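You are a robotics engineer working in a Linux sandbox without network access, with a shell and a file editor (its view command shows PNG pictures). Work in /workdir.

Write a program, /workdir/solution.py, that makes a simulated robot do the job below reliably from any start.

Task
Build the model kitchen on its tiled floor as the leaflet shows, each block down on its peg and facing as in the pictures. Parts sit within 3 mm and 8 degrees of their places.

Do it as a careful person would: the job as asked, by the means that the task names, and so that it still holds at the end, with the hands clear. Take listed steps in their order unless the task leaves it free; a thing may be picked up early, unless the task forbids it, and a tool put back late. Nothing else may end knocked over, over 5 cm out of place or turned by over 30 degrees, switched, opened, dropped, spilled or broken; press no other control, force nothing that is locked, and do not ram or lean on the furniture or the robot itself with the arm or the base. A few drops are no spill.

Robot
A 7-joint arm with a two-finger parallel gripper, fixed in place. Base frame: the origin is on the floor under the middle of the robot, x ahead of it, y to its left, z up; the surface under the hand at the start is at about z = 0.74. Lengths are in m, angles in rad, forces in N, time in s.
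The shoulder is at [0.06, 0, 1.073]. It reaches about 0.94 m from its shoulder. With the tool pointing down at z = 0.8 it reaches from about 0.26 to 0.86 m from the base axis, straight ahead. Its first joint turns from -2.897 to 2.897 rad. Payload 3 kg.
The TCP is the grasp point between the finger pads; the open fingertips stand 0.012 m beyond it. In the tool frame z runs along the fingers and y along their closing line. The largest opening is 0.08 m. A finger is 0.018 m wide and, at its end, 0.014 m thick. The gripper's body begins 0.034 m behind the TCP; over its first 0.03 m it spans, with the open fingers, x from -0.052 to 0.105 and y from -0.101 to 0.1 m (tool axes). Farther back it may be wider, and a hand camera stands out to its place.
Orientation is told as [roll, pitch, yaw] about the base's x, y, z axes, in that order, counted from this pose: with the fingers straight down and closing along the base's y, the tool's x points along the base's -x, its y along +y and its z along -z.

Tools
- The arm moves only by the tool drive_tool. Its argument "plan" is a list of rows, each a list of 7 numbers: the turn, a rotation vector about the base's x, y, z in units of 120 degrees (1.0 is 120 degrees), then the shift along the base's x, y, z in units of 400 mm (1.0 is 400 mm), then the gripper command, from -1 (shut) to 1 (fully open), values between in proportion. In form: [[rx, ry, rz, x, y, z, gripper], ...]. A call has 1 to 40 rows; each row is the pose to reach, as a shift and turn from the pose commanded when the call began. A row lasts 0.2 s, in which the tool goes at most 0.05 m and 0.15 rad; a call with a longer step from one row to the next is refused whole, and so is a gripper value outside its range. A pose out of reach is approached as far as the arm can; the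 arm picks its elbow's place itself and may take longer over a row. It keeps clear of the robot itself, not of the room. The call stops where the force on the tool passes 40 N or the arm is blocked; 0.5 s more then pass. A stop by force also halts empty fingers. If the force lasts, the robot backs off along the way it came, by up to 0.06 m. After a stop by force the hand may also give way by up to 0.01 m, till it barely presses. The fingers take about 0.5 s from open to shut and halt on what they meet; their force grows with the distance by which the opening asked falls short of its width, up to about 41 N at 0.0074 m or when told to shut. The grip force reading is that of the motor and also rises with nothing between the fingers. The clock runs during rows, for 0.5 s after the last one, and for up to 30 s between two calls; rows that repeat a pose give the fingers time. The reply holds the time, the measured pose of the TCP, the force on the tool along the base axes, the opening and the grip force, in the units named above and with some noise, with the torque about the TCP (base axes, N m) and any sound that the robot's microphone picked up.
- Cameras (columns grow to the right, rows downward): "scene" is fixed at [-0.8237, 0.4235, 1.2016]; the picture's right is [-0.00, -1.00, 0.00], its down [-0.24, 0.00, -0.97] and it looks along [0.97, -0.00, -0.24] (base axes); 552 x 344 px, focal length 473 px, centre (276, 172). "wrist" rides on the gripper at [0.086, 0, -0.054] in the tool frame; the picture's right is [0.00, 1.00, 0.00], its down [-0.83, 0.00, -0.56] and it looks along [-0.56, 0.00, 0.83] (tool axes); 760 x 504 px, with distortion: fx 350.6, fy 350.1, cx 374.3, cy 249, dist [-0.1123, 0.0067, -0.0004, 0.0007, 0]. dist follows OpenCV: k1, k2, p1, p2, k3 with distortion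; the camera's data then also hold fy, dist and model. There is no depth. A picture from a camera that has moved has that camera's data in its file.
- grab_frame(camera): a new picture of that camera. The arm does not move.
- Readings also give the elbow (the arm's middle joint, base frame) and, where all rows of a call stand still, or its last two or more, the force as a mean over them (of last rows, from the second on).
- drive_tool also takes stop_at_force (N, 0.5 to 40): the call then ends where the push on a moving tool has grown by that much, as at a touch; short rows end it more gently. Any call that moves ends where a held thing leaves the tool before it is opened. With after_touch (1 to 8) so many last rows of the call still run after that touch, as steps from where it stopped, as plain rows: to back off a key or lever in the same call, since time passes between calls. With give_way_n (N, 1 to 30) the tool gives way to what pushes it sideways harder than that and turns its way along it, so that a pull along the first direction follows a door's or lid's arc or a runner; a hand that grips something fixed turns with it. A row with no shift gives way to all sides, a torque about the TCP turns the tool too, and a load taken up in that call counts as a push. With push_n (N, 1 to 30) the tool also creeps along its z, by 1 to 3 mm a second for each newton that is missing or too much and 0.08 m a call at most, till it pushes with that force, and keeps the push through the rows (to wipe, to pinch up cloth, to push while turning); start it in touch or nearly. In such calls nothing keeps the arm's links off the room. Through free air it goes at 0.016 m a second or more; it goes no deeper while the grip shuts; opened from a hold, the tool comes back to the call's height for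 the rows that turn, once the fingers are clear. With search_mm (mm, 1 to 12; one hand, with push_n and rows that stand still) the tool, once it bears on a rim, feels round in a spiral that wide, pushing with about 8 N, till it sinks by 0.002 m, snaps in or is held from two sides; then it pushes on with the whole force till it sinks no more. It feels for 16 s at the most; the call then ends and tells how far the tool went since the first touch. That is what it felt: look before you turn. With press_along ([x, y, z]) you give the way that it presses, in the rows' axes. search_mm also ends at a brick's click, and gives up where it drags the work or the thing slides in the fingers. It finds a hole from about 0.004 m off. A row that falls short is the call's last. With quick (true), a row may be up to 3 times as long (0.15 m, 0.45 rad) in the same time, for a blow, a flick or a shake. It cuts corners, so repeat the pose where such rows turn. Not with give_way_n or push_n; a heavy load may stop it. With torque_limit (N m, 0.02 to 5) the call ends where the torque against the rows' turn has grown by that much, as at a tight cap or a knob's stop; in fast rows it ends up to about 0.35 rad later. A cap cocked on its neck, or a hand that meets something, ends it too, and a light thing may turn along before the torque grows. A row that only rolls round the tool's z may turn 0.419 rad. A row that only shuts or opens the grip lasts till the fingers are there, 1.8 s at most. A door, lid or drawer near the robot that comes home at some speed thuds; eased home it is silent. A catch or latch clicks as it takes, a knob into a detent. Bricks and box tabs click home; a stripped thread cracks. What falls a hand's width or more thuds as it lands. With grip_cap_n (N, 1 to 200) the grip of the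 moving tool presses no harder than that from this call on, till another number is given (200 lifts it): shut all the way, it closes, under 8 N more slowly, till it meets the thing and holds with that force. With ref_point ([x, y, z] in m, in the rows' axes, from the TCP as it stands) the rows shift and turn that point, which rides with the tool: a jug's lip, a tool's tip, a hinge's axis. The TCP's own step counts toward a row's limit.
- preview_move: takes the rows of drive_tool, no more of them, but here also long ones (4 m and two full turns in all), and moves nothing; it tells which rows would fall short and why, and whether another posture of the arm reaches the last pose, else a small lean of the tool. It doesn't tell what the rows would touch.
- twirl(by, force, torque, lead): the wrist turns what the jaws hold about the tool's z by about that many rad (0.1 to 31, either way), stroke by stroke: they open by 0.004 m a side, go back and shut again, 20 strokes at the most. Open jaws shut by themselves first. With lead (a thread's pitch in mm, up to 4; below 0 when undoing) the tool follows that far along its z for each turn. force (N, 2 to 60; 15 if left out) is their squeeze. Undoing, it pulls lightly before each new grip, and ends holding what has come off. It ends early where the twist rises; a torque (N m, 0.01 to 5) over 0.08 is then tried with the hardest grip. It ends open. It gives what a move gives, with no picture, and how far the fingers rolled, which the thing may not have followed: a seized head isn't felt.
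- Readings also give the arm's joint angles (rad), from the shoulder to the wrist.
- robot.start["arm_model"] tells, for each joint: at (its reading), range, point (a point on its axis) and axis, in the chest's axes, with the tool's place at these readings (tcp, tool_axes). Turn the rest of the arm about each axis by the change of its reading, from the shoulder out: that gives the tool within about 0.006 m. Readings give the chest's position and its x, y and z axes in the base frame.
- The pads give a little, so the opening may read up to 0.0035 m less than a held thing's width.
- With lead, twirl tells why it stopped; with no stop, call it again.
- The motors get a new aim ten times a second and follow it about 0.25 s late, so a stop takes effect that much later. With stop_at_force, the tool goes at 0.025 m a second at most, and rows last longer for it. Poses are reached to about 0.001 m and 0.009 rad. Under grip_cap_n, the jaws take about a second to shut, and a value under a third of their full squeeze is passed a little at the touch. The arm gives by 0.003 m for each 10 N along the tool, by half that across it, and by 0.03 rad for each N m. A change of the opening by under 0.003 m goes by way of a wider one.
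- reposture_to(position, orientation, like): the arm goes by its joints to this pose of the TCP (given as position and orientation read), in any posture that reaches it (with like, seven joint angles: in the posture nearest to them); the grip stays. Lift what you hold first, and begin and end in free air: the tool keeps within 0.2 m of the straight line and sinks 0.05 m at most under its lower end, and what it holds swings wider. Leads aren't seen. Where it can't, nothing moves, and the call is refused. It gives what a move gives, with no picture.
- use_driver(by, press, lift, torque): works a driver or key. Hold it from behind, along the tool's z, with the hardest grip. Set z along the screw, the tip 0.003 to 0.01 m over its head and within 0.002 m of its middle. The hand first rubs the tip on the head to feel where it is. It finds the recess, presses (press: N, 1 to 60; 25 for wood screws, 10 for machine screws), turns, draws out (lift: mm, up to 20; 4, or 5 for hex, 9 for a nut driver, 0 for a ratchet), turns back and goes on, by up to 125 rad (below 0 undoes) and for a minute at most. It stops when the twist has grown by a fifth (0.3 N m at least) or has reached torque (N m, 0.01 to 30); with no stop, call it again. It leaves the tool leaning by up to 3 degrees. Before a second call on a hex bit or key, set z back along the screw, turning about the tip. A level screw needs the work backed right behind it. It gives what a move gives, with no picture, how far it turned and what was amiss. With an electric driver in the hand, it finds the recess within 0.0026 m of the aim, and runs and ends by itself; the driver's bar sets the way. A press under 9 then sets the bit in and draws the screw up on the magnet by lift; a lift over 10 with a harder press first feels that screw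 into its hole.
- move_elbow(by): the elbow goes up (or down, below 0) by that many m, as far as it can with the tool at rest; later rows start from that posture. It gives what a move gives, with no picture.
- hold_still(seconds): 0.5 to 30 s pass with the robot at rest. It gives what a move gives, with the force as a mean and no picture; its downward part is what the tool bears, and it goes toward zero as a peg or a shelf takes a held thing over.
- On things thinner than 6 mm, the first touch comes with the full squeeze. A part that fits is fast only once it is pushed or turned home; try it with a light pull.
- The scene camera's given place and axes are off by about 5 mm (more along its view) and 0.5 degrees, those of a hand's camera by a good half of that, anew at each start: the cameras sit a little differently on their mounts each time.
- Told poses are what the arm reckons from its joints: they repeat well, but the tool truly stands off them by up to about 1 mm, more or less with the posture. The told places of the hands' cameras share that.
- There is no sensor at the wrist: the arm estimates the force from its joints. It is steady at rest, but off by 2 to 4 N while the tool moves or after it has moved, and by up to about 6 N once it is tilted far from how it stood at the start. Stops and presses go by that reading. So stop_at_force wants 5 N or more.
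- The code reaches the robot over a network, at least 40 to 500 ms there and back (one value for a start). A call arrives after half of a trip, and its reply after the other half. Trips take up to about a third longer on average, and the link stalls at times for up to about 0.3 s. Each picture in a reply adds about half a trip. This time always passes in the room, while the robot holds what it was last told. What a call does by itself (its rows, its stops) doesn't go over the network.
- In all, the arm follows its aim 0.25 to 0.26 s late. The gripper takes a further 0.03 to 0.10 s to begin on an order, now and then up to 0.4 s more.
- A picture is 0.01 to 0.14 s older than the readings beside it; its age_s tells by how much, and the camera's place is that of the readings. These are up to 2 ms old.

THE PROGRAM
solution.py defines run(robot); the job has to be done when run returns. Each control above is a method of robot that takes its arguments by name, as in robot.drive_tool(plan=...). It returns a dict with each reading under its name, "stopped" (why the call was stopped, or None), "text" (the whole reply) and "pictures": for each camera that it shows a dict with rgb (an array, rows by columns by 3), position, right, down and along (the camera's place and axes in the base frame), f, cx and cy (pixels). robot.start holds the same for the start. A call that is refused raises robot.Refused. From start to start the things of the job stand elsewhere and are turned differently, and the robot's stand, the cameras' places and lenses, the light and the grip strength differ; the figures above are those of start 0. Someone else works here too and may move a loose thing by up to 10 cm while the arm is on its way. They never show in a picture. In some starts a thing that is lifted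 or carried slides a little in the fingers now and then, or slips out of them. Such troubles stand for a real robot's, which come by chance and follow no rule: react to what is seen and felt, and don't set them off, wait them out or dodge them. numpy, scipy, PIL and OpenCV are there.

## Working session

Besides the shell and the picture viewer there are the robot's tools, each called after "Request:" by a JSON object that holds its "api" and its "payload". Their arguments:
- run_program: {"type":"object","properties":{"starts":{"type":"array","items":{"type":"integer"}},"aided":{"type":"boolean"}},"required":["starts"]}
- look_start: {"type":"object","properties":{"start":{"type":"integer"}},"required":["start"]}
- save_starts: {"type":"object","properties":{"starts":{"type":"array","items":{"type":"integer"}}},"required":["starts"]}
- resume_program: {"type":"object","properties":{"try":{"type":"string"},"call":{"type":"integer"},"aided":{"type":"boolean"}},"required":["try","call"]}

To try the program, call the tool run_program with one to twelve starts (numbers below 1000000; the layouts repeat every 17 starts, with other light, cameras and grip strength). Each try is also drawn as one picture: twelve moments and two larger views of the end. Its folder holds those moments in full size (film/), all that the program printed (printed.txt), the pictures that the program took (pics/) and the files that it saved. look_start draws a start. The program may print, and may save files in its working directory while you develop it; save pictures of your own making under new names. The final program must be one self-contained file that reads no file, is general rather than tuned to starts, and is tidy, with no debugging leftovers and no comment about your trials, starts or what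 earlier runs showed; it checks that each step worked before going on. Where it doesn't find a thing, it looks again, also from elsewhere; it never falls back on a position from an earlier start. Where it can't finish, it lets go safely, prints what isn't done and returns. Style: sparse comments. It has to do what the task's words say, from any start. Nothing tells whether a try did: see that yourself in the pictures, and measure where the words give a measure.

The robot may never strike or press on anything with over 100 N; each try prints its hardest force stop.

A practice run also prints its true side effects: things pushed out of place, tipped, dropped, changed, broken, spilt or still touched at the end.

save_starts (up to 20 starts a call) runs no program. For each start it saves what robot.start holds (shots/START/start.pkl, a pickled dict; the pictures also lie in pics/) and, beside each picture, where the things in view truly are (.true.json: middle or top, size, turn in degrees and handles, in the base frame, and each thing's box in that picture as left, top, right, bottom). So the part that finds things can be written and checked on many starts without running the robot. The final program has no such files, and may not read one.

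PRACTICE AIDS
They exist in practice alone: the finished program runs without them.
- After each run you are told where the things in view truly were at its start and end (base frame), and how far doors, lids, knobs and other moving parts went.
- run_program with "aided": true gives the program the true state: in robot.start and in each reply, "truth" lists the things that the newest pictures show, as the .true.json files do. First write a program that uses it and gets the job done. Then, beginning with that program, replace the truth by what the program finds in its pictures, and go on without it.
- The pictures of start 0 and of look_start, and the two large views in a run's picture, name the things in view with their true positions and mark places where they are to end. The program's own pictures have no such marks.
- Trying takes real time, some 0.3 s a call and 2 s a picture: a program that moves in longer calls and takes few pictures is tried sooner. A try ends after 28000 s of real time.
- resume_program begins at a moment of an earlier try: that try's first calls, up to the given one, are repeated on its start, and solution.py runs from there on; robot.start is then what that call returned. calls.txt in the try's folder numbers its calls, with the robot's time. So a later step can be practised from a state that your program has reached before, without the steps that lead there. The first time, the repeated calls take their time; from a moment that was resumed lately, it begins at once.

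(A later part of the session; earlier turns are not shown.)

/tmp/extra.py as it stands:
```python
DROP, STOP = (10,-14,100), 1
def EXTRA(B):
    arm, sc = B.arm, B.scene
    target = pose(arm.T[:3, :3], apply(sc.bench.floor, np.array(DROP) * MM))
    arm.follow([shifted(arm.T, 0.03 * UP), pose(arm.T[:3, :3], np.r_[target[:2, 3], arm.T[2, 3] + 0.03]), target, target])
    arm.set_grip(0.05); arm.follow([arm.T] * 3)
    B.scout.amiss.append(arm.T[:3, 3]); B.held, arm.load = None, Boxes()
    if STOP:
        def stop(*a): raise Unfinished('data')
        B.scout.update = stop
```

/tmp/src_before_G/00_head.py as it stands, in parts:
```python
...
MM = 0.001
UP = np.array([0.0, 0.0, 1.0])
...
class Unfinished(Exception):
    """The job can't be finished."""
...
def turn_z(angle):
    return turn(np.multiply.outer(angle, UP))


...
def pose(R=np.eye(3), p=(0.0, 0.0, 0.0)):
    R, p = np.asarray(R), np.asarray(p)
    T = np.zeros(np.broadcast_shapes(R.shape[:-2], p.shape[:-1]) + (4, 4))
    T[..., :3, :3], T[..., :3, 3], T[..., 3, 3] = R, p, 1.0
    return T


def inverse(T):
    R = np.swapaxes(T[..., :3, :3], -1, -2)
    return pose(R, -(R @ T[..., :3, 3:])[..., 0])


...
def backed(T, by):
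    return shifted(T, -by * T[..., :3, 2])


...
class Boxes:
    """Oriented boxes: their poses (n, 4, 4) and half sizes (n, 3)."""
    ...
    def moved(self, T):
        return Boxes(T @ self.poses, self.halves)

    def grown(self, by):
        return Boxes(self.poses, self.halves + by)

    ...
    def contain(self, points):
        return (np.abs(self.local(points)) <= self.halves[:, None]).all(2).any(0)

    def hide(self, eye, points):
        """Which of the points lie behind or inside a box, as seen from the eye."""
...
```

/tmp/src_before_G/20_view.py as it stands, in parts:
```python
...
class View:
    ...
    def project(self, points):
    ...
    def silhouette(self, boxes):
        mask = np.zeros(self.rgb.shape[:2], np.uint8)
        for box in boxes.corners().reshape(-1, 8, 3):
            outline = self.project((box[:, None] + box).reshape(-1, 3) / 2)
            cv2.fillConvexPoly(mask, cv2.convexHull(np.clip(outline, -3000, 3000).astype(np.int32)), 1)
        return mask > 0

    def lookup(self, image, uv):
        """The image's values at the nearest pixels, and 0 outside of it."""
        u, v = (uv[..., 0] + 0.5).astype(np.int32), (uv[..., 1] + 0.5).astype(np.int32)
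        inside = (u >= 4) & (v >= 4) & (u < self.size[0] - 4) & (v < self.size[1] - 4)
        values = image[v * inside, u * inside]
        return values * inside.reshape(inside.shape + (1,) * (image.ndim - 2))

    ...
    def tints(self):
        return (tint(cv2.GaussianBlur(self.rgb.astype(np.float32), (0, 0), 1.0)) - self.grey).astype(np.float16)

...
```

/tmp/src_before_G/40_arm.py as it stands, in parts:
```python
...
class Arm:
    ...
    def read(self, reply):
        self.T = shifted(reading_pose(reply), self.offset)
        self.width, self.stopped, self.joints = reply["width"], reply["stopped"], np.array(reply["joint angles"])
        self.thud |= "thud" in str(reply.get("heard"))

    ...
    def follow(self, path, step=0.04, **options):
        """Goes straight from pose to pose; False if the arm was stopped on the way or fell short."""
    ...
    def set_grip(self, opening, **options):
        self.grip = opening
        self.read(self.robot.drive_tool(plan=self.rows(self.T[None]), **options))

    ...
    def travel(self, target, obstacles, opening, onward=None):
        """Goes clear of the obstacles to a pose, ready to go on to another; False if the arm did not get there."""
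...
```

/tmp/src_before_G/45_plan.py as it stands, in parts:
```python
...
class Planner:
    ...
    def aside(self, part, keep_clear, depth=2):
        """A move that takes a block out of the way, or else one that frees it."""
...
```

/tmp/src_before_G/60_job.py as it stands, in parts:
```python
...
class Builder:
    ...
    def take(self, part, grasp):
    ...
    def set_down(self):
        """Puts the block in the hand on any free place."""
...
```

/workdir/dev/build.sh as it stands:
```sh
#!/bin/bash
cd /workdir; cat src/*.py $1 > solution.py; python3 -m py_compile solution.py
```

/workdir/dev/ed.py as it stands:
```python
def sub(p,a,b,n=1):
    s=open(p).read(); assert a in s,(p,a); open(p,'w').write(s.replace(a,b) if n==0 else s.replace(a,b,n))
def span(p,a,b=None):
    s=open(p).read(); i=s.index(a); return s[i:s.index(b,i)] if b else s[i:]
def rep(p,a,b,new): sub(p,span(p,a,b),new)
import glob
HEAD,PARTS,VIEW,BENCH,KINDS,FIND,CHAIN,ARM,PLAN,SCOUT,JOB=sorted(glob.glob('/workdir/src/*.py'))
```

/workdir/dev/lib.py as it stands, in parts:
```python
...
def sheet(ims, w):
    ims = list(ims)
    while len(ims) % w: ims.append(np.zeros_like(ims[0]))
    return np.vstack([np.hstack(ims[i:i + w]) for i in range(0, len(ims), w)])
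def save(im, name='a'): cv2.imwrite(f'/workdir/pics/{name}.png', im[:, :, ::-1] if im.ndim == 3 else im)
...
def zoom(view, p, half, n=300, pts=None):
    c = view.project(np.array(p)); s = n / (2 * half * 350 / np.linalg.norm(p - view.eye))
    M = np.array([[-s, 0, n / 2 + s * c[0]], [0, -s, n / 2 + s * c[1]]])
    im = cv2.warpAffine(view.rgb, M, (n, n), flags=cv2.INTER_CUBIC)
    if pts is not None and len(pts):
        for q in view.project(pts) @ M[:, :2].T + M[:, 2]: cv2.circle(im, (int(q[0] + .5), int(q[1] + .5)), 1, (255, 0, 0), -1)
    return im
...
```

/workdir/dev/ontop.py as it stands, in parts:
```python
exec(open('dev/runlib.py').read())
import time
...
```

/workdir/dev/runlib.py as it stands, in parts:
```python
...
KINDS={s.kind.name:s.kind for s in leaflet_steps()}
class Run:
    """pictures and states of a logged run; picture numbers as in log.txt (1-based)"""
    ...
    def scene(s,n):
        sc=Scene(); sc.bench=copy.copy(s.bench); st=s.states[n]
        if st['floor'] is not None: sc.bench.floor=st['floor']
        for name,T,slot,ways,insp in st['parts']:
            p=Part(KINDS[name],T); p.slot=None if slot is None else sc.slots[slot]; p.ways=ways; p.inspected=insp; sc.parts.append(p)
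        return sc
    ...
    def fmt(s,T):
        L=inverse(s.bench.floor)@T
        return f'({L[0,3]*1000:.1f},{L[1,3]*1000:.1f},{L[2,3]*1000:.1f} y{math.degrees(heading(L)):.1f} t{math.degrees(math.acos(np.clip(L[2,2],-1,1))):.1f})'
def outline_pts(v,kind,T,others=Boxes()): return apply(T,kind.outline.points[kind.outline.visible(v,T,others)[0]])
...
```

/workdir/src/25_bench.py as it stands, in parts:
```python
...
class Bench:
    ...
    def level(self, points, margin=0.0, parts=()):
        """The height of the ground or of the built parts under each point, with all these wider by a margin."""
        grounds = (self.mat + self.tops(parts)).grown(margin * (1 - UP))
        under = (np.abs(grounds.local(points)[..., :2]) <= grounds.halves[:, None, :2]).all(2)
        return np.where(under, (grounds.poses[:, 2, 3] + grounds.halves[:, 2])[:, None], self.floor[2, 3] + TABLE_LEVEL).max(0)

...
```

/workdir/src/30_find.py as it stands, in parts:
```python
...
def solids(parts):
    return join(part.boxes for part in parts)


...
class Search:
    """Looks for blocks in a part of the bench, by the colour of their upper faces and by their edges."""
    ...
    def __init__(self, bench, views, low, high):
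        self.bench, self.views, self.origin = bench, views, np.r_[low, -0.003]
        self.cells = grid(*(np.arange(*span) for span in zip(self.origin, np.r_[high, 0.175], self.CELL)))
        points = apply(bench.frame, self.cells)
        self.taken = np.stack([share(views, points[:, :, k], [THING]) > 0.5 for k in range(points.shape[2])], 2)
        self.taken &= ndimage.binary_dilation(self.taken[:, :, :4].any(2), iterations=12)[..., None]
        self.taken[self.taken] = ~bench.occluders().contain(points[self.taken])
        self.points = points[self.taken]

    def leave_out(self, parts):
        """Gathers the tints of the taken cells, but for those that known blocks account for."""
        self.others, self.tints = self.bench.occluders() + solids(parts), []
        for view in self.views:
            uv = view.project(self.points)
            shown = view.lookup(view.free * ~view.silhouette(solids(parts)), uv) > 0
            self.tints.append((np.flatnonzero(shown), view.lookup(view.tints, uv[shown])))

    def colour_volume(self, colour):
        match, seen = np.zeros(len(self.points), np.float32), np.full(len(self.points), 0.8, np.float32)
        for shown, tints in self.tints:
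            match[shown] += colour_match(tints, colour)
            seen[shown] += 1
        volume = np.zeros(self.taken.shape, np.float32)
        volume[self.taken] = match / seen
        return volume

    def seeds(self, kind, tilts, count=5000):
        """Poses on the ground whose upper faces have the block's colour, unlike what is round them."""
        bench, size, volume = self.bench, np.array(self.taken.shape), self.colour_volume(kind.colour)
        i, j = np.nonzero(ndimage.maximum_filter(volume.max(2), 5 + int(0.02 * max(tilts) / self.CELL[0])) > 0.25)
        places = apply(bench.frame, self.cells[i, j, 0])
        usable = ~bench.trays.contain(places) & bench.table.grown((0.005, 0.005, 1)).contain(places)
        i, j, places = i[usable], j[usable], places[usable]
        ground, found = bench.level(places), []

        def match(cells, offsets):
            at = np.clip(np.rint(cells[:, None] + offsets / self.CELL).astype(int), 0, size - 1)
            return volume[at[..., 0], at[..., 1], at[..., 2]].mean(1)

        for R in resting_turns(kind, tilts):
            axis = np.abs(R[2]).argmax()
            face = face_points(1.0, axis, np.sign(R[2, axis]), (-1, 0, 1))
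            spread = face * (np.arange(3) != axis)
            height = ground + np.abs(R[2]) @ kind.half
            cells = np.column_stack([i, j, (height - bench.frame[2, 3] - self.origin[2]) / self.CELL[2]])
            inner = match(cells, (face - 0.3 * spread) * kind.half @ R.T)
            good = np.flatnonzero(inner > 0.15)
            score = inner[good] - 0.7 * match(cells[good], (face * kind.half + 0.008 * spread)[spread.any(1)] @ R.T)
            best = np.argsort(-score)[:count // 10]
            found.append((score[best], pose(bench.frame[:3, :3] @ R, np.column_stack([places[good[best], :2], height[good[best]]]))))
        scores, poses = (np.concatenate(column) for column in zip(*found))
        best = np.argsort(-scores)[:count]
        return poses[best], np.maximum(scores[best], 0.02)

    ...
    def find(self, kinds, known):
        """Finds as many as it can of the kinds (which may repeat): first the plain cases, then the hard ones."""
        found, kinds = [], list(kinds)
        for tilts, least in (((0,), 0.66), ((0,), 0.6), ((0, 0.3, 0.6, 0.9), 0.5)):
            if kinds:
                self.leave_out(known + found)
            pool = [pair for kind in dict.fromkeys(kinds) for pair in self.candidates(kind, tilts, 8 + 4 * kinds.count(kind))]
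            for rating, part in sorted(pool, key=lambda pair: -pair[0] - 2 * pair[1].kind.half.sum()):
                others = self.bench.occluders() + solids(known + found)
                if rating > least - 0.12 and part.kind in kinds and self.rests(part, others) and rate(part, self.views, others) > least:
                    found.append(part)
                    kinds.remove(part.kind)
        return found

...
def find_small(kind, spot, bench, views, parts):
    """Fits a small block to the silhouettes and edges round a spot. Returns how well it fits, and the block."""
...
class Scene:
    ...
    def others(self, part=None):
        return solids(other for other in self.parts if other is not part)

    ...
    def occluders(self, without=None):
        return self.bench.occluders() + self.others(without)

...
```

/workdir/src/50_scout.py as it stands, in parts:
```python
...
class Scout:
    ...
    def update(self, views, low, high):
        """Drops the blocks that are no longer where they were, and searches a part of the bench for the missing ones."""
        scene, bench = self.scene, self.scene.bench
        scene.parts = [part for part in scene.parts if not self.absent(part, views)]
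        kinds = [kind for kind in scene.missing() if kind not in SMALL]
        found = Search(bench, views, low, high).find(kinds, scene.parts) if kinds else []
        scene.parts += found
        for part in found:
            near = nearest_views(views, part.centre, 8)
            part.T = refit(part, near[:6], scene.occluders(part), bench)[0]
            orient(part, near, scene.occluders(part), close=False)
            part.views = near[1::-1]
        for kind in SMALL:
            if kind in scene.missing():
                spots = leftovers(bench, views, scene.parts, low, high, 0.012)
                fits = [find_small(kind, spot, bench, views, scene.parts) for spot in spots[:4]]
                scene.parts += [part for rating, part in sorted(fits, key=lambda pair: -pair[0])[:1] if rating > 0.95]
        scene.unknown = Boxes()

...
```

```bash
cd /workdir && cat src/40_arm.py; cat /tmp/planall.txt | head -50
```

```text
def between(A, B, step, angle):
    """Poses from A (left out) straight to B."""
    shift, w = B[:3, 3] - A[:3, 3], turn_vector(B[:3, :3] @ A[:3, :3].T)
    n = max(1, math.ceil(max(np.linalg.norm(shift) / step, np.linalg.norm(w) / angle) - 0.1))
    f = np.arange(1, n + 1)[:, None] / n
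    return pose(turn(f * w) @ A[:3, :3], A[:3, 3] + f * shift)


def upper_hull(values):
    x = np.arange(len(values))
    for i, j in itertools.combinations(x, 2):
        values = np.where((x > i) & (x < j), np.maximum(values, np.interp(x, (i, j), values[[i, j]])), values)
    return values


class Arm:
    """Moves the tool in the frame in which the hand's camera is told, which differs a little from the readings'."""

    def __init__(self, robot):
        self.robot, self.chain = robot, Chain(robot.start)
        self.grip, self.load, self.thud = WIDEST, Boxes(), False
        self.offset, self.mount, self.grey = np.zeros(3), np.eye(4), None
        self.read(robot.start)
        self.camera = inverse(self.T) @ View(robot.start["pictures"]["wrist"]).told

    def read(self, reply):
        self.T = shifted(reading_pose(reply), self.offset)
        self.width, self.stopped, self.joints = reply["width"], reply["stopped"], np.array(reply["joint angles"])
        self.thud |= "thud" in str(reply.get("heard"))

    def rows(self, poses):
        turns = turn_vector(poses[:, :3, :3] @ self.T[:3, :3].T) / math.radians(120)
        grip = np.full(len(poses), np.clip(2 * self.grip / WIDEST - 1, -1, 1))
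        return np.column_stack([turns, (poses[:, :3, 3] - self.T[:3, 3]) / 0.4, grip]).tolist()

    def steps(self, path, step=0.04):
        path = [self.T] + list(path)
        return np.concatenate([between(A, B, step, min(0.12, 4 * step)) for A, B in zip(path, path[1:])])

    def follow(self, path, step=0.04, **options):
        """Goes straight from pose to pose; False if the arm was stopped on the way or fell short."""
        todo = self.steps(path, step)
        while len(todo):
            turned = np.linalg.norm(turn_vector(todo[:40, :3, :3] @ self.T[:3, :3].T), axis=1) > 2.8
            n = int(np.argmax(turned)) if turned.any() else len(turned)
            self.read(self.robot.drive_tool(plan=self.rows(todo[:n]), **options))
            short = np.linalg.norm(self.T[:3, 3] - todo[n - 1, :3, 3]) > 0.008 or angle_between(self.T, todo[n - 1]) > 0.028
            if self.stopped or short:
                return False
            todo = todo[n:]
        return True

    def set_grip(self, opening, **options):
        self.grip = opening
        self.read(self.robot.drive_tool(plan=self.rows(self.T[None]), **options))

    def creep(self, target, step):
        """Goes slowly to a pose; False if something is in the way."""
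        return any(self.follow([target], step, stop_at_force=8) or distance(self.T, target) < 0.0012 for _ in range(2))

    def touch(self, depth):
        """Goes down until the tool meets something; True if it did."""
        self.follow([shifted(self.T, -depth * UP)], 0.0015, stop_at_force=7)
        return bool(self.stopped)

    def settle(self, target, point):
        """Corrects the tool's pose until a point that rides on it is where it should be."""
        for _ in range(3):
            error = apply(target, point) - apply(self.T, point)
            if np.linalg.norm(error[:2]) > 0.0004:
                self.follow([shifted(self.T, error)] * 2)

    def feel_for_hole(self):
        self.read(self.robot.drive_tool(plan=self.rows(np.array([self.T] * 3)), push_n=9, search_mm=4, press_along=[0, 0, -1]))

    def shape(self):
        return hand(self.width) + self.load

    def straighten(self):
        """Brings the arm back to the posture that the plans assume: the elbow up and the wrist not turned over."""
        points = self.chain.forward(self.joints[None])[1][0] - self.chain.shoulder
        if abs(unit(np.cross(points[5], UP)) @ points[3]) > 0.05:
            self.read(self.robot.move_elbow(by=0.3))
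        if abs(self.joints[2]) > 1.2 or self.joints[3] < 0.5 or abs(self.joints[4]) > 1.9 or self.joints[5] < -0.35:
            self.follow([shifted(self.T, max(self.chain.shoulder[2] - 0.03 - self.T[2, 3], 0) * UP)])
            base, _, twist, *_, roll = self.joints
            self.go_by_joints((base, 0.4, twist, 1.5, 0, 1.64 - 0.4 * math.cos(twist), roll))
            self.go_by_joints((np.clip(base + twist, -1.6, 1.6), 0.4, 0, 1.5, 0, 1.24, roll))

    def go_by_joints(self, goal):
        way = goal - self.joints
        hops = math.ceil(np.abs(way).max() / 0.9)
        for joints in self.joints + np.arange(1, hops + 1)[:, None] / hops * way:
            T = self.chain.forward(joints[None])[0][0]
            angles = Rotation.from_matrix(T[:3, :3] @ TOOL_DOWN).as_euler("xyz")
            with contextlib.suppress(self.robot.Refused):
                self.read(self.robot.reposture_to(position=T[:3, 3].tolist(), orientation=angles.tolist(), like=joints.tolist()))

    def travel(self, target, obstacles, opening, onward=None):
        """Goes clear of the obstacles to a pose, ready to go on to another; False if the arm did not get there."""
        self.straighten()
        shape = self.shape() if len(self.load) else hand(min(opening, self.width)) + fingers(max(opening, self.width))
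        path = self.route(self.T, target, shape, obstacles)
        if path is None:
            return False
        self.grip = opening
        todo = self.steps(path[np.r_[0, :len(path) - 1, -2, -1, -1]])
        beyond = between(target, target if onward is None else onward, 0.04, 0.12)
        for _ in range(4):
            gaps = self.chain.forearm_gap(self.chain.trace(self.joints, np.concatenate([todo, beyond])), obstacles)
            clear = gaps[1:] > min(0.006, gaps[0] - 0.002)
            if clear.all():
                return self.follow(todo)
            safe = int(np.clip(clear.argmin() - 4, 0, len(todo) - 1))
            if safe and not self.follow(todo[:safe]):
                break
            todo = todo[safe:]
            self.read(self.robot.move_elbow(by=0.3))
        return False

    def look(self):
        blind = fingers(self.width).moved(inverse(self.camera))
        view = View(self.robot.grab_frame(camera="wrist")["pictures"]["wrist"], self.mount, blind, self.grey)
        view.reading = shifted(self.T, -self.offset)
        return view

    def adopt(self, views, mount, grey):
        """Takes over a calibration, and finds the offset of the readings from the same views."""
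        A = np.vstack([np.hstack([view.reading[:3, :3], np.eye(3)[:, :2]]) for view in views])
        x = np.linalg.lstsq(A, np.concatenate([view.told[:3, 3] - view.reading[:3, 3] for view in views]), rcond=None)[0]
        R = Rotation.from_matrix([view.reading[:3, :3].T @ view.told[:3, :3] for view in views]).mean().as_matrix()
        self.T = shifted(self.T, np.r_[x[3:], 0] - self.offset)
        self.camera, self.offset, self.mount, self.grey = pose(R, x[:3]), np.r_[x[3:], 0], mount, grey
        for view in views:
            view.grey = grey

    def aimed(self, eyes, targets, bearings):
        """Tool poses that put the camera at the eyes, with the targets in the middle of its picture."""
        along = unit(targets - eyes)
        right = np.stack([-np.sin(bearings), np.cos(bearings), 0 * bearings], -1)
        right = unit(right - along * (along * right).sum(-1, keepdims=True))
        return pose(np.stack([right, np.cross(along, right), along], -1), eyes) @ inverse(self.camera)

    def room(self, poses, obstacles):
        """For each pose: the joints' slack, and how much more room the forearm has than it needs."""
        slack, q = self.chain.solve(poses)
        return slack, self.chain.forearm_gap(q, obstacles) - 0.012

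    def space(self, T):
        """Boxes round the hand and the forearm at a pose."""
        spots = self.chain.forearm(self.chain.solve(T[None])[1])[:, 0]
        return hand(WIDEST).moved(T) + Boxes(pose(p=spots), np.repeat(FOREARM[:, 2], 3))

    def arc(self, A, B):
        """Poses from A to B, turning the way that the wrist allows."""
        (yaw0, lean0), (yaw1, lean1) = self.chain.split(A), self.chain.split(B)
        turning = abs(yaw1 - yaw0) + np.linalg.norm(lean1 - lean0)
        f = np.linspace(0, 1, 2 + int(max(np.linalg.norm(B[:3, 3] - A[:3, 3]) / 0.03, turning / 0.115)))[:, None]
        line = pose(p=A[:3, 3] + f * (B[:3, 3] - A[:3, 3]))
        bearings = self.chain.bearing(line)
        yaws = bearings + np.linspace(yaw0 - bearings[0], yaw1 - bearings[-1], len(f))
        return line @ pose(turn(lean0 + f * (lean1 - lean0)) @ turn_z(yaws) @ TOOL_DOWN)

    def route(self, A, B, shape, obstacles, margin=0.014):
        """The lowest clear way from A to B for a shape that rides on the tool, or None."""
        line = self.arc(A, B)
        lifts = np.r_[0:0.06:0.01, 0.06:0.4:0.02]
        lifted = shifted(line[:, None], lifts[:, None] * UP)
        gaps = shape.clearance(lifted.reshape(-1, 4, 4), obstacles, margin).reshape(len(line), -1)
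        near_end = np.linalg.norm(line[:, None, :3, 3] - line[[0, -1], :3, 3], axis=2) / 0.05
        near_end = near_end + np.linalg.norm(line[:, None, :2, 0] - line[[0, -1], :2, 0], axis=2) / 0.5
        wanted = np.minimum(margin, (gaps[[0, -1], 0] + near_end * margin).min(1))
        blocked = gaps < wanted[:, None] - 0.002
        heights = np.where(blocked, lifts + np.gradient(lifts), 0).max(1)
        heights = upper_hull(line[:, 2, 3] + ndimage.maximum_filter1d(heights, 3)) - line[:, 2, 3]
        for end in (0, -1):
            if gaps[end, lifts <= heights[end]].min() < min(gaps[end, 0], 0.003) - 0.002:
                return None
        inward = unit((self.chain.shoulder - line[:, :3, 3]) * (1, 1, 0)) * np.sin(np.linspace(0, math.pi, len(line)))[:, None]
        for rise, pull in ((0, 0), (0.05, 0), (0.1, 0), (0.05, 0.06), (0.1, -0.06), (0.12, 0.12), (0.2, 0), (0.2, -0.12)):
            path = shifted(line, (heights + rise)[:, None] * UP + pull * inward)
            slack, gap = self.room(path, obstacles)
            clear = not pull or (shape.clearance(path, obstacles, margin) >= wanted - 0.002).all()
            if clear and slack.min() >= min(0.05, *slack[[0, -1]]) - 0.004 > -0.03 and gap.min() > min(0, *gap[[0, -1]]) - 0.005:
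                return np.concatenate([path, B[None]])
        return None
```

```bash
cd /workdir && cat > /tmp/g3.py <<'EOF'
exec(open('dev/ed.py').read())
sub(SCOUT, "                fits = [find_small(kind, spot, bench, views, scene.parts) for spot in spots[:4]]\n                scene.parts += [part for rating, part in sorted(fits, key=lambda pair: -pair[0])[:1] if rating > 0.95]",
 "                fits = sorted((find_small(kind, spot, bench, views, scene.parts) for spot in spots[:6]), key=lambda pair: -pair[0])\n                scene.parts += [part for rating, part in fits[:1] if rating > 0.98 - 0.03 * self.surveys]")
EOF
python3 /tmp/g3.py
cat > dev/perch.txt <<'EOF'
def EXTRA(B):
    arm, sc = B.arm, B.scene
    B.set_down()
    for name, k, spot, yaw in DROPS:
        part = [p for p in sc.parts if p.kind.name == name][k]
        move = B.planner.aside(part, Boxes())
        B.take(part, move.grasp)
        goal = sc.bench.floor @ pose(turn_z(yaw), np.array(spot) * MM + part.kind.half * UP)
        B.travel(goal @ inverse(B.hold), 0.0, None)
        arm.set_grip(min(0.08, arm.width + 0.02)); arm.follow([arm.T] * 3)
        B.held, arm.load = None, Boxes()
        arm.follow([backed(arm.T, 0.06)])
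        B.scout.amiss = [goal[:3, 3]]
        sc.unknown = part.kind.body.moved(goal).grown(0.02)
    if STOP:
        def stop(*a): raise Unfinished('data')
        B.scout.update = stop
EOF
cat > dev/perch.sh <<'EOF'
#!/bin/bash
cd /workdir; (echo "DROPS, STOP = $1, $2"; cat dev/perch.txt) > /tmp/extra.py; python3 dev/resume.py 024_start63 136 /tmp/extra.py
EOF
chmod +x dev/perch.sh; dev/perch.sh "[('cupboard',0,(-35,-50,75),0.3),('cupboard',0,(-95,62,160),0.2)]" 1
```

```text
call 501 held tap
```

Request:
{"api": "resume_program", "payload": {"try": "024_start63", "call": 501}}

```text
start 63: the program ran to its end; ended at 1163 s after 27 calls; force stops 1, the hardest at 40 N; side effects: none; picture: runs/029_start63/film.png
truly, at the start (base frame, m): model floor middle [0.366, 0.338, 0.76], turned -45.0 degrees; wide drawer block middle [0.158, 0.448, 0.779], turned -50.0 degrees; hob worktop block middle [0.006, 0.567, 0.758], turned -30.0 degrees; splashback block middle [0.148, 0.638, 0.77], turned -101.0 degrees; cooker hood block middle [0.366, 0.549, 0.775], turned 24.0 degrees; low drawer block middle [0.132, 0.73, 0.769], turned 97.0 degrees; double oven block middle [0.243, 0.638, 0.788], turned -161.0 degrees; top cupboard block middle [0.354, 0.709, 0.762], turned -178.0 degrees; tall larder block middle [0.619, 0.355, 0.823], turned 87.0 degrees; low drawer block middle [0.075, 0.475, 0.769], turned -56.0 degrees; coffee machine block middle [0.174, 0.526, 0.788], turned 5.0 degrees; top cupboard block middle [0.247, 0.78, 0.762], turned 41.0 degrees; tall larder block middle [0.659, 0.195, 0.823], turned 39.0 degrees; tall fridge block middle [0.646, 0.275, 0.823], turned 65.0 degrees; island unit block middle [0.745, 0.296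, 0.768], turned 21.0 degrees; island unit block middle [0.53, 0.209, 0.778], turned 122.0 degrees
truly, at the end (base frame, m): model floor middle [0.366, 0.338, 0.76], turned -45.0 degrees; wide drawer block middle [0.425, 0.367, 0.794], turned -45.0 degrees; hob worktop block middle [0.425, 0.367, 0.825], turned -45.0 degrees; splashback block middle [0.434, 0.376, 0.847], turned 135.0 degrees; cooker hood block middle [0.432, 0.373, 0.886], turned -45.0 degrees; low drawer block middle [0.465, 0.327, 0.784], turned -45.0 degrees; double oven block middle [0.385, 0.408, 0.836], turned -45.0 degrees; top cupboard block middle [0.311, 0.33, 0.849], turned 62.0 degrees; tall larder block middle [0.326, 0.466, 0.838], turned -44.0 degrees; low drawer block middle [0.385, 0.408, 0.784], turned -45.0 degrees; coffee machine block middle [0.465, 0.327, 0.836], turned -44.0 degrees; top cupboard block middle [0.465, 0.327, 0.89], turned -45.0 degrees; tall larder block middle [0.494, 0.298, 0.838], turned -45.0 degrees; tall fridge block middle [0.356, 0.437, 0.838], turned -45.0 degrees; island unit block middle [0.31, 0.324, 0.793], turned -45.0 degrees; island unit block middle [0.273, 0.36, 0.793], turned -45.0 degrees
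Stopped: the arm did not get where it was sent. Not in place: cupboard, tap, scale.
t=1163 cpu=7 pics=5 open=3
```

```bash
cd /workdir && cut -c1-220 runs/029_start63/log.txt
```

```text
# set_down 
  1 pic 1
# check_hold  =>  share 0.76 d [-0.1 -0.1 -0.1] rot [-0.  -0.4 -0. ]
# put (280.3,-29.4,-9.1 y30.0 t0.0) None 0.0150
  2 t=1127 cpu=2 n=15  [0.5439, 0.1169, 0.7841] w 0.0135 F [0.3, 0.5, -0.1] q 0.0 0.5 0.2 2.2 -0.6 0.7 -0.5  
  3 pic 2
# check_hold  =>  share 0.72 d [-0.4 -0.   0.3] rot [-0.  -0.6 -0.1]
  4 t=1128 cpu=3 n=3 {'stop_at_force': 8} [0.5439, 0.1166, 0.7759] w 0.0135 F [-0.4, 1.0, 0.4] q 0.0 0.5 0.2 2.2 -0.6 0.7 -0.5  
  5 t=1129 cpu=3 n=1 {'stop_at_force': 8} [0.5441, 0.1176, 0.776] w 0.0135 F [-0.9, 1.3, 0.0] q 0.0 0.5 0.2 2.2 -0.6 0.7 -0.5  
  6 t=1130 cpu=3 n=2  [0.5437, 0.1165, 0.7761] w 0.0135 F [-0.9, 1.2, -0.5] q 0.0 0.5 0.2 2.2 -0.6 0.7 -0.5  
  7 t=1132 cpu=3 n=2  [0.5448, 0.1164, 0.7759] w 0.0135 F [-0.5, 1.3, -0.6] q 0.0 0.5 0.2 2.2 -0.6 0.7 -0.5  
  8 t=1133 cpu=3 n=2  [0.5439, 0.1166, 0.7762] w 0.0135 F [0.0, 0.8, -0.3] q 0.0 0.5 0.2 2.2 -0.6 0.7 -0.5  
  9 t=1135 cpu=3 n=17 {'stop_at_force': 7} [0.5442, 0.1171, 0.7668] w 0.0135 F [-0.4, 1.3, 0.7] q 0.0 0.5 0.2 2.2 -0.6 0.7 -0.5 stopped in row 8: the force on the tool changed by as much as was asked; th 
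# lower (280.3,-29.4,-9.1 y30.0 t0.0) => -0.0001 (280.2,-29.1,-9.2 y29.9 t0.2)
  10 t=1136 cpu=3 n=1  [0.5442, 0.1171, 0.7667] w 0.0254 F [-0.2, 1.3, 0.0] q 0.0 0.5 0.2 2.2 -0.6 0.7 -0.5  
  11 t=1138 cpu=3 n=6  [0.5476, 0.1338, 0.8245] w 0.0254 F [-1.1, -0.6, -0.8] q 0.0 0.4 0.3 2.2 -0.5 0.8 -0.6  
  12 pic 3
#     refit (280.4,-29.6,-9.2 y28.8 t0.0) 0.7605
#     refit (280.4,-29.6,-9.2 y28.8 t0.0) 0.7605
# take <cupboard (-36.5,62.0,125.0 y-0.0 t0.0) riv1> grasp(w40 c1.00 at[0. 0. 0.] z[ 0.  0. -1.] x[1. 0. 0.])
  13 t=1146 cpu=6 n=17  [0.3852, 0.4074, 0.9502] w 0.0624 F [-1.5, 0.0, -0.9] q 0.2 0.1 0.7 2.3 -0.1 0.8 -1.4  
  14 pic 4
#     refit (-36.2,63.5,124.7 y-0.3 t0.4) 0.8246
#     refit (-36.2,63.5,124.7 y-0.3 t0.4) 0.8246
  15 t=1147 cpu=6 n=1  [0.3855, 0.4087, 0.9452] w 0.0624 F [-0.6, 0.9, -0.7] q 0.2 0.1 0.7 2.3 -0.1 0.7 -1.4  
  16 t=1150 cpu=6 n=13 {'stop_at_force': 8} [0.3855, 0.4082, 0.8937] w 0.0624 F [-0.8, 1.0, 0.8] q 0.2 0.3 0.6 2.3 -0.3 0.6 -1.3  
  17 t=1152 cpu=6 n=2 {'stop_at_force': 8} [0.3858, 0.408, 0.8897] w 0.0624 F [-0.7, 0.5, 0.7] q 0.2 0.3 0.6 2.3 -0.3 0.6 -1.3  
  18 t=1153 cpu=6 n=1  [0.3856, 0.4081, 0.8897] w 0.0394 F [-0.7, -0.2, 0.2] q 0.2 0.3 0.6 2.3 -0.3 0.6 -1.3  
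  19 t=1155 cpu=6 n=4  [0.3857, 0.4076, 0.9147] w 0.0394 F [-0.3, 0.1, -1.8] q 0.2 0.2 0.7 2.3 -0.2 0.7 -1.3  
  20 pic 5
# check_hold  =>  share 0.72 d [-0.5 -0.4 -0.6] rot [-0.   0.8 -0. ]
  21 t=1158 cpu=7 n=10  [0.3096, 0.3288, 0.8766] w 0.0394 F [-1.4, -0.4, -0.3] q 0.2 -0.0 0.7 2.7 0.1 0.5 -1.8 stopped in row 9: the force on the tool passed its limit at 40 N (the readi 
# !! travel the arm did not get where it was sent
  22 t=1159 cpu=7 n=40 {'stop_at_force': 7} [0.3107, 0.3305, 0.8755] w 0.0394 F [-0.2, -0.6, 0.6] q 0.2 -0.0 0.7 2.7 0.0 0.4 -1.8 stopped in row 4: the force on the tool changed by as much as was asked; th 
  23 t=1160 cpu=7 n=1  [0.3105, 0.3294, 0.876] w 0.0516 F [0.3, 0.7, 2.0] q 0.2 -0.0 0.7 2.7 0.1 0.5 -1.8  
  24 t=1162 cpu=7 n=5  [0.3102, 0.3284, 0.9348] w 0.0516 F [0.0, -0.3, -0.8] q 0.3 -0.2 0.7 2.7 0.2 0.7 -1.9  
  25 t=1163 cpu=7 n=2  [0.3101, 0.3278, 0.983] w 0.0516 F [-0.5, 0.3, -0.4] q 0.3 -0.3 0.6 2.6 0.3 0.8 -2.0  
```

View /workdir/runs/029_start63/film.png

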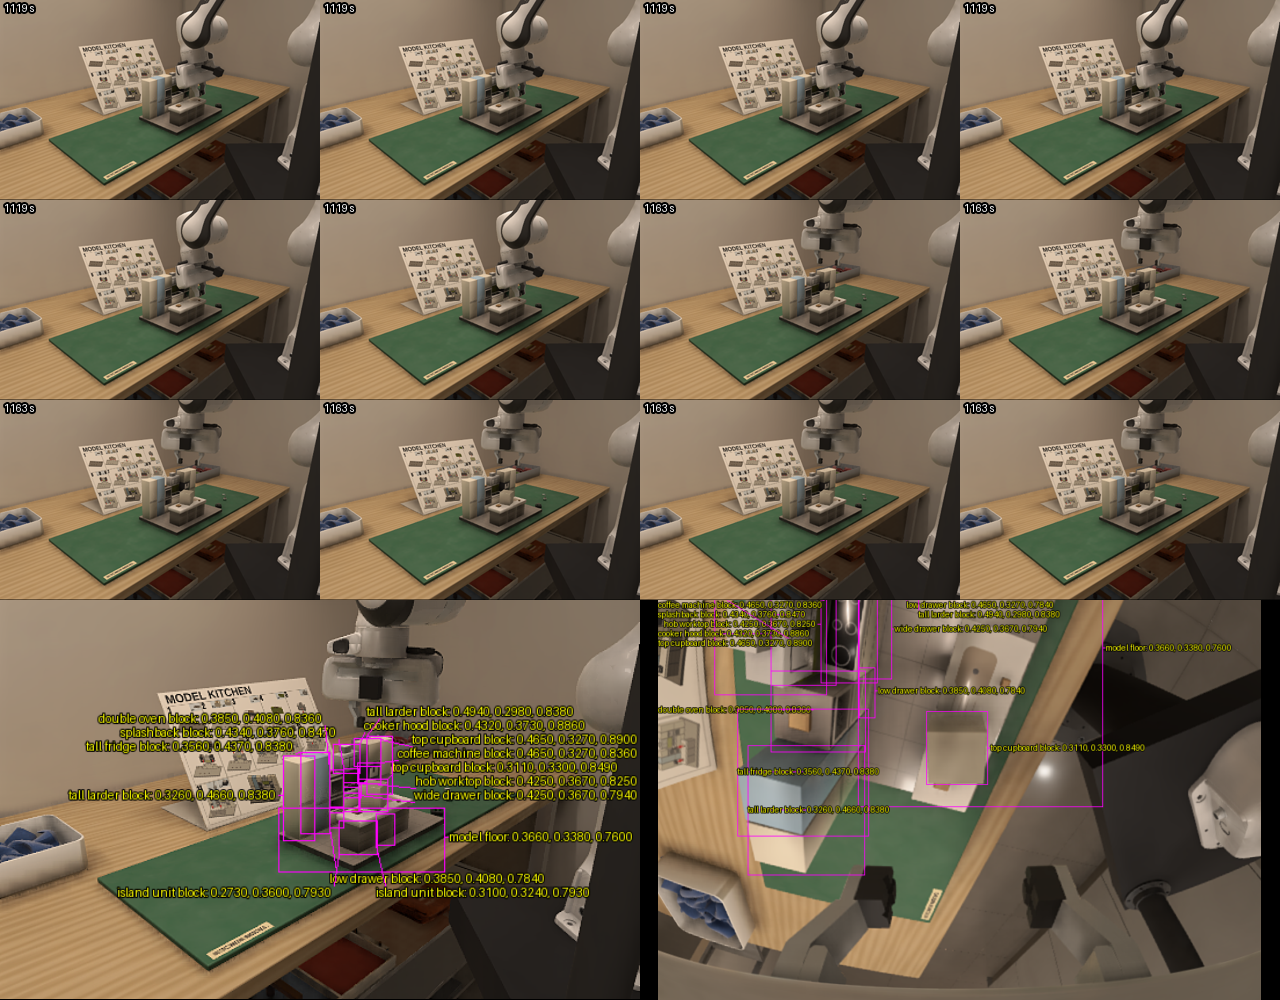

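```bash
cd /workdir && dev/perch.sh "[('cupboard',0,(-45,-52,75),1.75),('cupboard',0,(-95,62,160),0.2)]" 1
```

```text
call 501 held tap
```

Request:
{"api": "resume_program", "payload": {"try": "024_start63", "call": 501}}

```text
start 63: the program ran to its end; ended at 1217 s after 50 calls; force stops 0; side effects: none; picture: runs/030_start63/film.png
truly, at the start (base frame, m): model floor middle [0.366, 0.338, 0.76], turned -45.0 degrees; wide drawer block middle [0.158, 0.448, 0.779], turned -50.0 degrees; hob worktop block middle [0.006, 0.567, 0.758], turned -30.0 degrees; splashback block middle [0.148, 0.638, 0.77], turned -101.0 degrees; cooker hood block middle [0.366, 0.549, 0.775], turned 24.0 degrees; low drawer block middle [0.132, 0.73, 0.769], turned 97.0 degrees; double oven block middle [0.243, 0.638, 0.788], turned -161.0 degrees; top cupboard block middle [0.354, 0.709, 0.762], turned -178.0 degrees; tall larder block middle [0.619, 0.355, 0.823], turned 87.0 degrees; low drawer block middle [0.075, 0.475, 0.769], turned -56.0 degrees; coffee machine block middle [0.174, 0.526, 0.788], turned 5.0 degrees; top cupboard block middle [0.247, 0.78, 0.762], turned 41.0 degrees; tall larder block middle [0.659, 0.195, 0.823], turned 39.0 degrees; tall fridge block middle [0.646, 0.275, 0.823], turned 65.0 degrees; island unit block middle [0.745, 0.296, 0.768], turned 21.0 degrees; island unit block middle [0.53, 0.209, 0.778], turned 122.0 degrees
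truly, at the end (base frame, m): model floor middle [0.366, 0.338, 0.76], turned -45.0 degrees; wide drawer block middle [0.425, 0.367, 0.794], turned -45.0 degrees; hob worktop block middle [0.425, 0.367, 0.825], turned -45.0 degrees; splashback block middle [0.434, 0.376, 0.847], turned 135.0 degrees; cooker hood block middle [0.432, 0.373, 0.886], turned -45.0 degrees; low drawer block middle [0.465, 0.327, 0.784], turned -45.0 degrees; double oven block middle [0.385, 0.408, 0.836], turned -45.0 degrees; top cupboard block middle [0.299, 0.333, 0.849], turned 145.0 degrees; tall larder block middle [0.326, 0.466, 0.838], turned -44.0 degrees; low drawer block middle [0.385, 0.408, 0.784], turned -45.0 degrees; coffee machine block middle [0.465, 0.327, 0.836], turned -44.0 degrees; top cupboard block middle [0.342, 0.449, 0.934], turned -33.0 degrees; tall larder block middle [0.494, 0.298, 0.838], turned -45.0 degrees; tall fridge block middle [0.356, 0.437, 0.838], turned -45.0 degrees; island unit block middle [0.31, 0.324, 0.793], turned -45.0 degrees; island unit block middle [0.273, 0.36, 0.793], turned -45.0 degrees
Stopped: data. Not in place: cupboard, cupboard, tap, scale.
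t=1217 cpu=15 pics=12 open=4
```

```bash
cd /workdir && cat > /tmp/g4.py <<'EOF'
exec(open('dev/ed.py').read())
sub(FIND, "np.r_[high, 0.175]", "np.r_[high, 0.215]")
rep(FIND, "    def leave_out(self, parts):", "    def colour_volume", '''    def leave_out(self, parts, perched):
        """Gathers the tints of the taken cells, but for those that known blocks account for.

        With `perched` the search is on top of the built blocks, which then only hide what is behind them."""
        self.others, self.tints = self.bench.occluders() + solids(parts), []
        self.below = [part for part in parts if part.slot and perched]
        for view in self.views:
            uv = view.project(self.points)
            shown = view.lookup(view.free * ~view.silhouette(solids(part for part in parts if part not in self.below)), uv) > 0
            if self.below:
                shown &= solids(self.below).grown(0.1 * UP + 0.04).contain(self.points)
                shown[shown] = ~solids(self.below).hide(view.eye, self.points[shown]) if shown.any() else []
            self.tints.append((np.flatnonzero(shown), view.lookup(view.tints, uv[shown])))

''')
sub(FIND, """        i, j, places = i[usable], j[usable], places[usable]
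        ground, found = bench.level(places), []
""", """        if self.below:
            usable &= solids(self.below).grown(UP + 0.005).contain(places)
        i, j, places = i[usable], j[usable], places[usable]
        ground, found = bench.level(places, 0.005 * bool(self.below), self.below), []
""")
sub(FIND, """        for tilts, least in (((0,), 0.66), ((0,), 0.6), ((0, 0.3, 0.6, 0.9), 0.5)):
            if kinds:
                self.leave_out(known + found)
""", """        for tilts, least, perched in (((0,), 0.66, False), ((0,), 0.6, False), ((0, 0.3, 0.6, 0.9), 0.5, False), ((0, 0.3), 0.6, True)):
            if not kinds or perched and not any(part.slot for part in known):
                break
            self.leave_out(known + found, perched)
""")
EOF
python3 /tmp/g4.py; cat > dev/perchtest.py <<'EOF'
exec(open('dev/runlib.py').read())
import time
R=Run(sys.argv[1]); last=max(R.states); sc=R.scene(last); views=[R.view(n) for n in range(last-4,last+1)]; b=sc.bench
_rate=rate
def rate(p,v,o):
    r=_rate(p,v,o); print('   ',p.kind.name,R.fmt(p.T),round(r,2)); return r
t=time.time()
found=Search(b,views,(-0.3,-0.2),(0.2,0.28)).find([KINDS[k] for k in sys.argv[2:]],sc.parts)
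print([R.fmt(p.T) for p in found],time.time()-t)
save(sheet([zoom(v,b.floor[:3,3]+0.08*UP,0.15,400,np.vstack([outline_pts(v,p.kind,p.T,sc.others()) for p in found]) if found else None) for v in views],3))
EOF
python3 dev/perchtest.py 030_start63 cupboard cupboard
```

```text
    cupboard (111.3,239.6,-7.3 y-47.2 t93.9) 0.24
    cupboard (-101.6,244.6,-14.3 y-91.7 t162.5) 0.24
    cupboard (-176.5,281.7,-7.2 y-153.5 t87.0) 0.09
    cupboard (-186.8,311.2,-3.6 y-95.0 t86.9) 0.32
    cupboard (-124.2,-52.5,19.4 y-105.4 t83.7) 0.17
    cupboard (66.6,246.8,1.5 y-90.8 t160.7) 0.28
    cupboard (-102.4,234.3,-11.5 y-118.4 t84.5) 0.05
    cupboard (188.4,259.8,-5.2 y-88.3 t158.1) 0.31
    cupboard (105.7,233.7,-3.4 y-90.6 t177.2) 0.29
    cupboard (-152.1,263.8,7.6 y-18.5 t167.9) 0.28
    cupboard (25.2,230.5,-2.2 y-93.6 t165.4) 0.17
    cupboard (-1.7,-152.9,-8.9 y47.0 t99.3) 0.15
    cupboard (-176.2,283.4,-12.6 y128.1 t78.6) 0.08
    cupboard (-178.5,261.6,2.3 y125.2 t79.5) 0.32
    cupboard (-136.9,241.1,-1.2 y-6.3 t155.2) 0.24
    cupboard (-26.1,-148.0,-1.0 y-88.2 t175.9) 0.19
    cupboard (111.3,239.6,-7.3 y-47.2 t93.9) 0.24
    cupboard (-101.6,244.6,-14.3 y-91.7 t162.5) 0.24
    cupboard (-176.5,281.7,-7.2 y-153.5 t87.0) 0.09
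    cupboard (-186.8,311.2,-3.6 y-95.0 t86.9) 0.32
    cupboard (-124.2,-52.5,19.4 y-105.4 t83.7) 0.17
    cupboard (66.6,246.8,1.5 y-90.8 t160.7) 0.28
    cupboard (-102.4,234.3,-11.5 y-118.4 t84.5) 0.05
    cupboard (188.4,259.8,-5.2 y-88.3 t158.1) 0.31
    cupboard (105.7,233.7,-3.4 y-90.6 t177.2) 0.29
    cupboard (-152.1,263.8,7.6 y-18.5 t167.9) 0.28
    cupboard (25.2,230.5,-2.2 y-93.6 t165.4) 0.17
    cupboard (-1.7,-152.9,-8.9 y47.0 t99.3) 0.15
    cupboard (-176.2,283.4,-12.6 y128.1 t78.6) 0.08
    cupboard (-178.5,261.6,2.3 y125.2 t79.5) 0.32
    cupboard (-136.9,241.1,-1.2 y-6.3 t155.2) 0.24
    cupboard (-26.1,-148.0,-1.0 y-88.2 t175.9) 0.19
    cupboard (-101.8,272.7,11.3 y-102.2 t67.8) 0.45
    cupboard (74.0,248.1,15.2 y85.9 t101.6) 0.4
    cupboard (-180.2,258.7,13.4 y32.9 t87.1) 0.37
    cupboard (-139.8,272.9,8.1 y-7.0 t141.4) 0.39
    cupboard (25.3,266.8,-8.2 y90.1 t55.0) 0.14
    cupboard (106.7,254.5,0.4 y-90.5 t36.1) 0.38
    cupboard (59.3,263.6,4.8 y170.2 t140.3) 0.21
    cupboard (191.9,264.1,-9.4 y-122.1 t47.7) 0.24
    cupboard (151.9,245.8,10.5 y53.7 t89.5) 0.27
    cupboard (-98.6,248.4,-10.1 y177.2 t173.9) 0.28
    cupboard (-102.9,223.2,-4.6 y-3.1 t153.6) 0.18
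    cupboard (-156.0,283.8,6.0 y161.7 t146.6) 0.07
    cupboard (111.3,239.6,-7.3 y-47.2 t93.9) 0.24
    cupboard (-146.5,260.4,19.3 y-48.2 t126.5) 0.4
    cupboard (21.7,267.6,-3.2 y-79.9 t100.8) 0.25
    cupboard (-105.4,-56.7,21.1 y93.6 t140.1) 0.19
    cupboard (-43.6,-50.5,84.5 y-80.0 t179.5) 0.77
    cupboard (-95.2,62.3,169.6 y-79.3 t179.7) 0.64
    cupboard (-44.8,-51.2,85.9 y-9.2 t88.0) 0.53
    cupboard (-93.6,63.0,171.7 y72.1 t89.6) 0.47
    cupboard (-49.7,-51.8,84.4 y-84.2 t171.6) 0.32
    cupboard (-43.7,-50.7,84.5 y-79.1 t83.1) 0.53
    cupboard (-117.2,61.7,168.7 y-86.7 t174.3) 0.21
    cupboard (-46.3,-30.8,93.6 y-171.7 t158.9) 0.19
    cupboard (-94.6,61.2,171.5 y72.0 t91.5) 0.45
    cupboard (-95.4,87.2,173.3 y174.8 t166.9) 0.18
    cupboard (-89.8,40.4,169.3 y14.5 t176.0) 0.16
    cupboard (-95.2,62.3,169.6 y100.7 t179.7) 0.64
    cupboard (-43.6,-50.5,84.5 y-80.0 t179.5) 0.77
    cupboard (-95.2,62.3,169.6 y-79.3 t179.7) 0.64
['(-43.6,-50.5,84.5 y-80.0 t179.5)', '(-95.2,62.3,169.6 y-79.3 t179.7)'] 8.111611366271973
```

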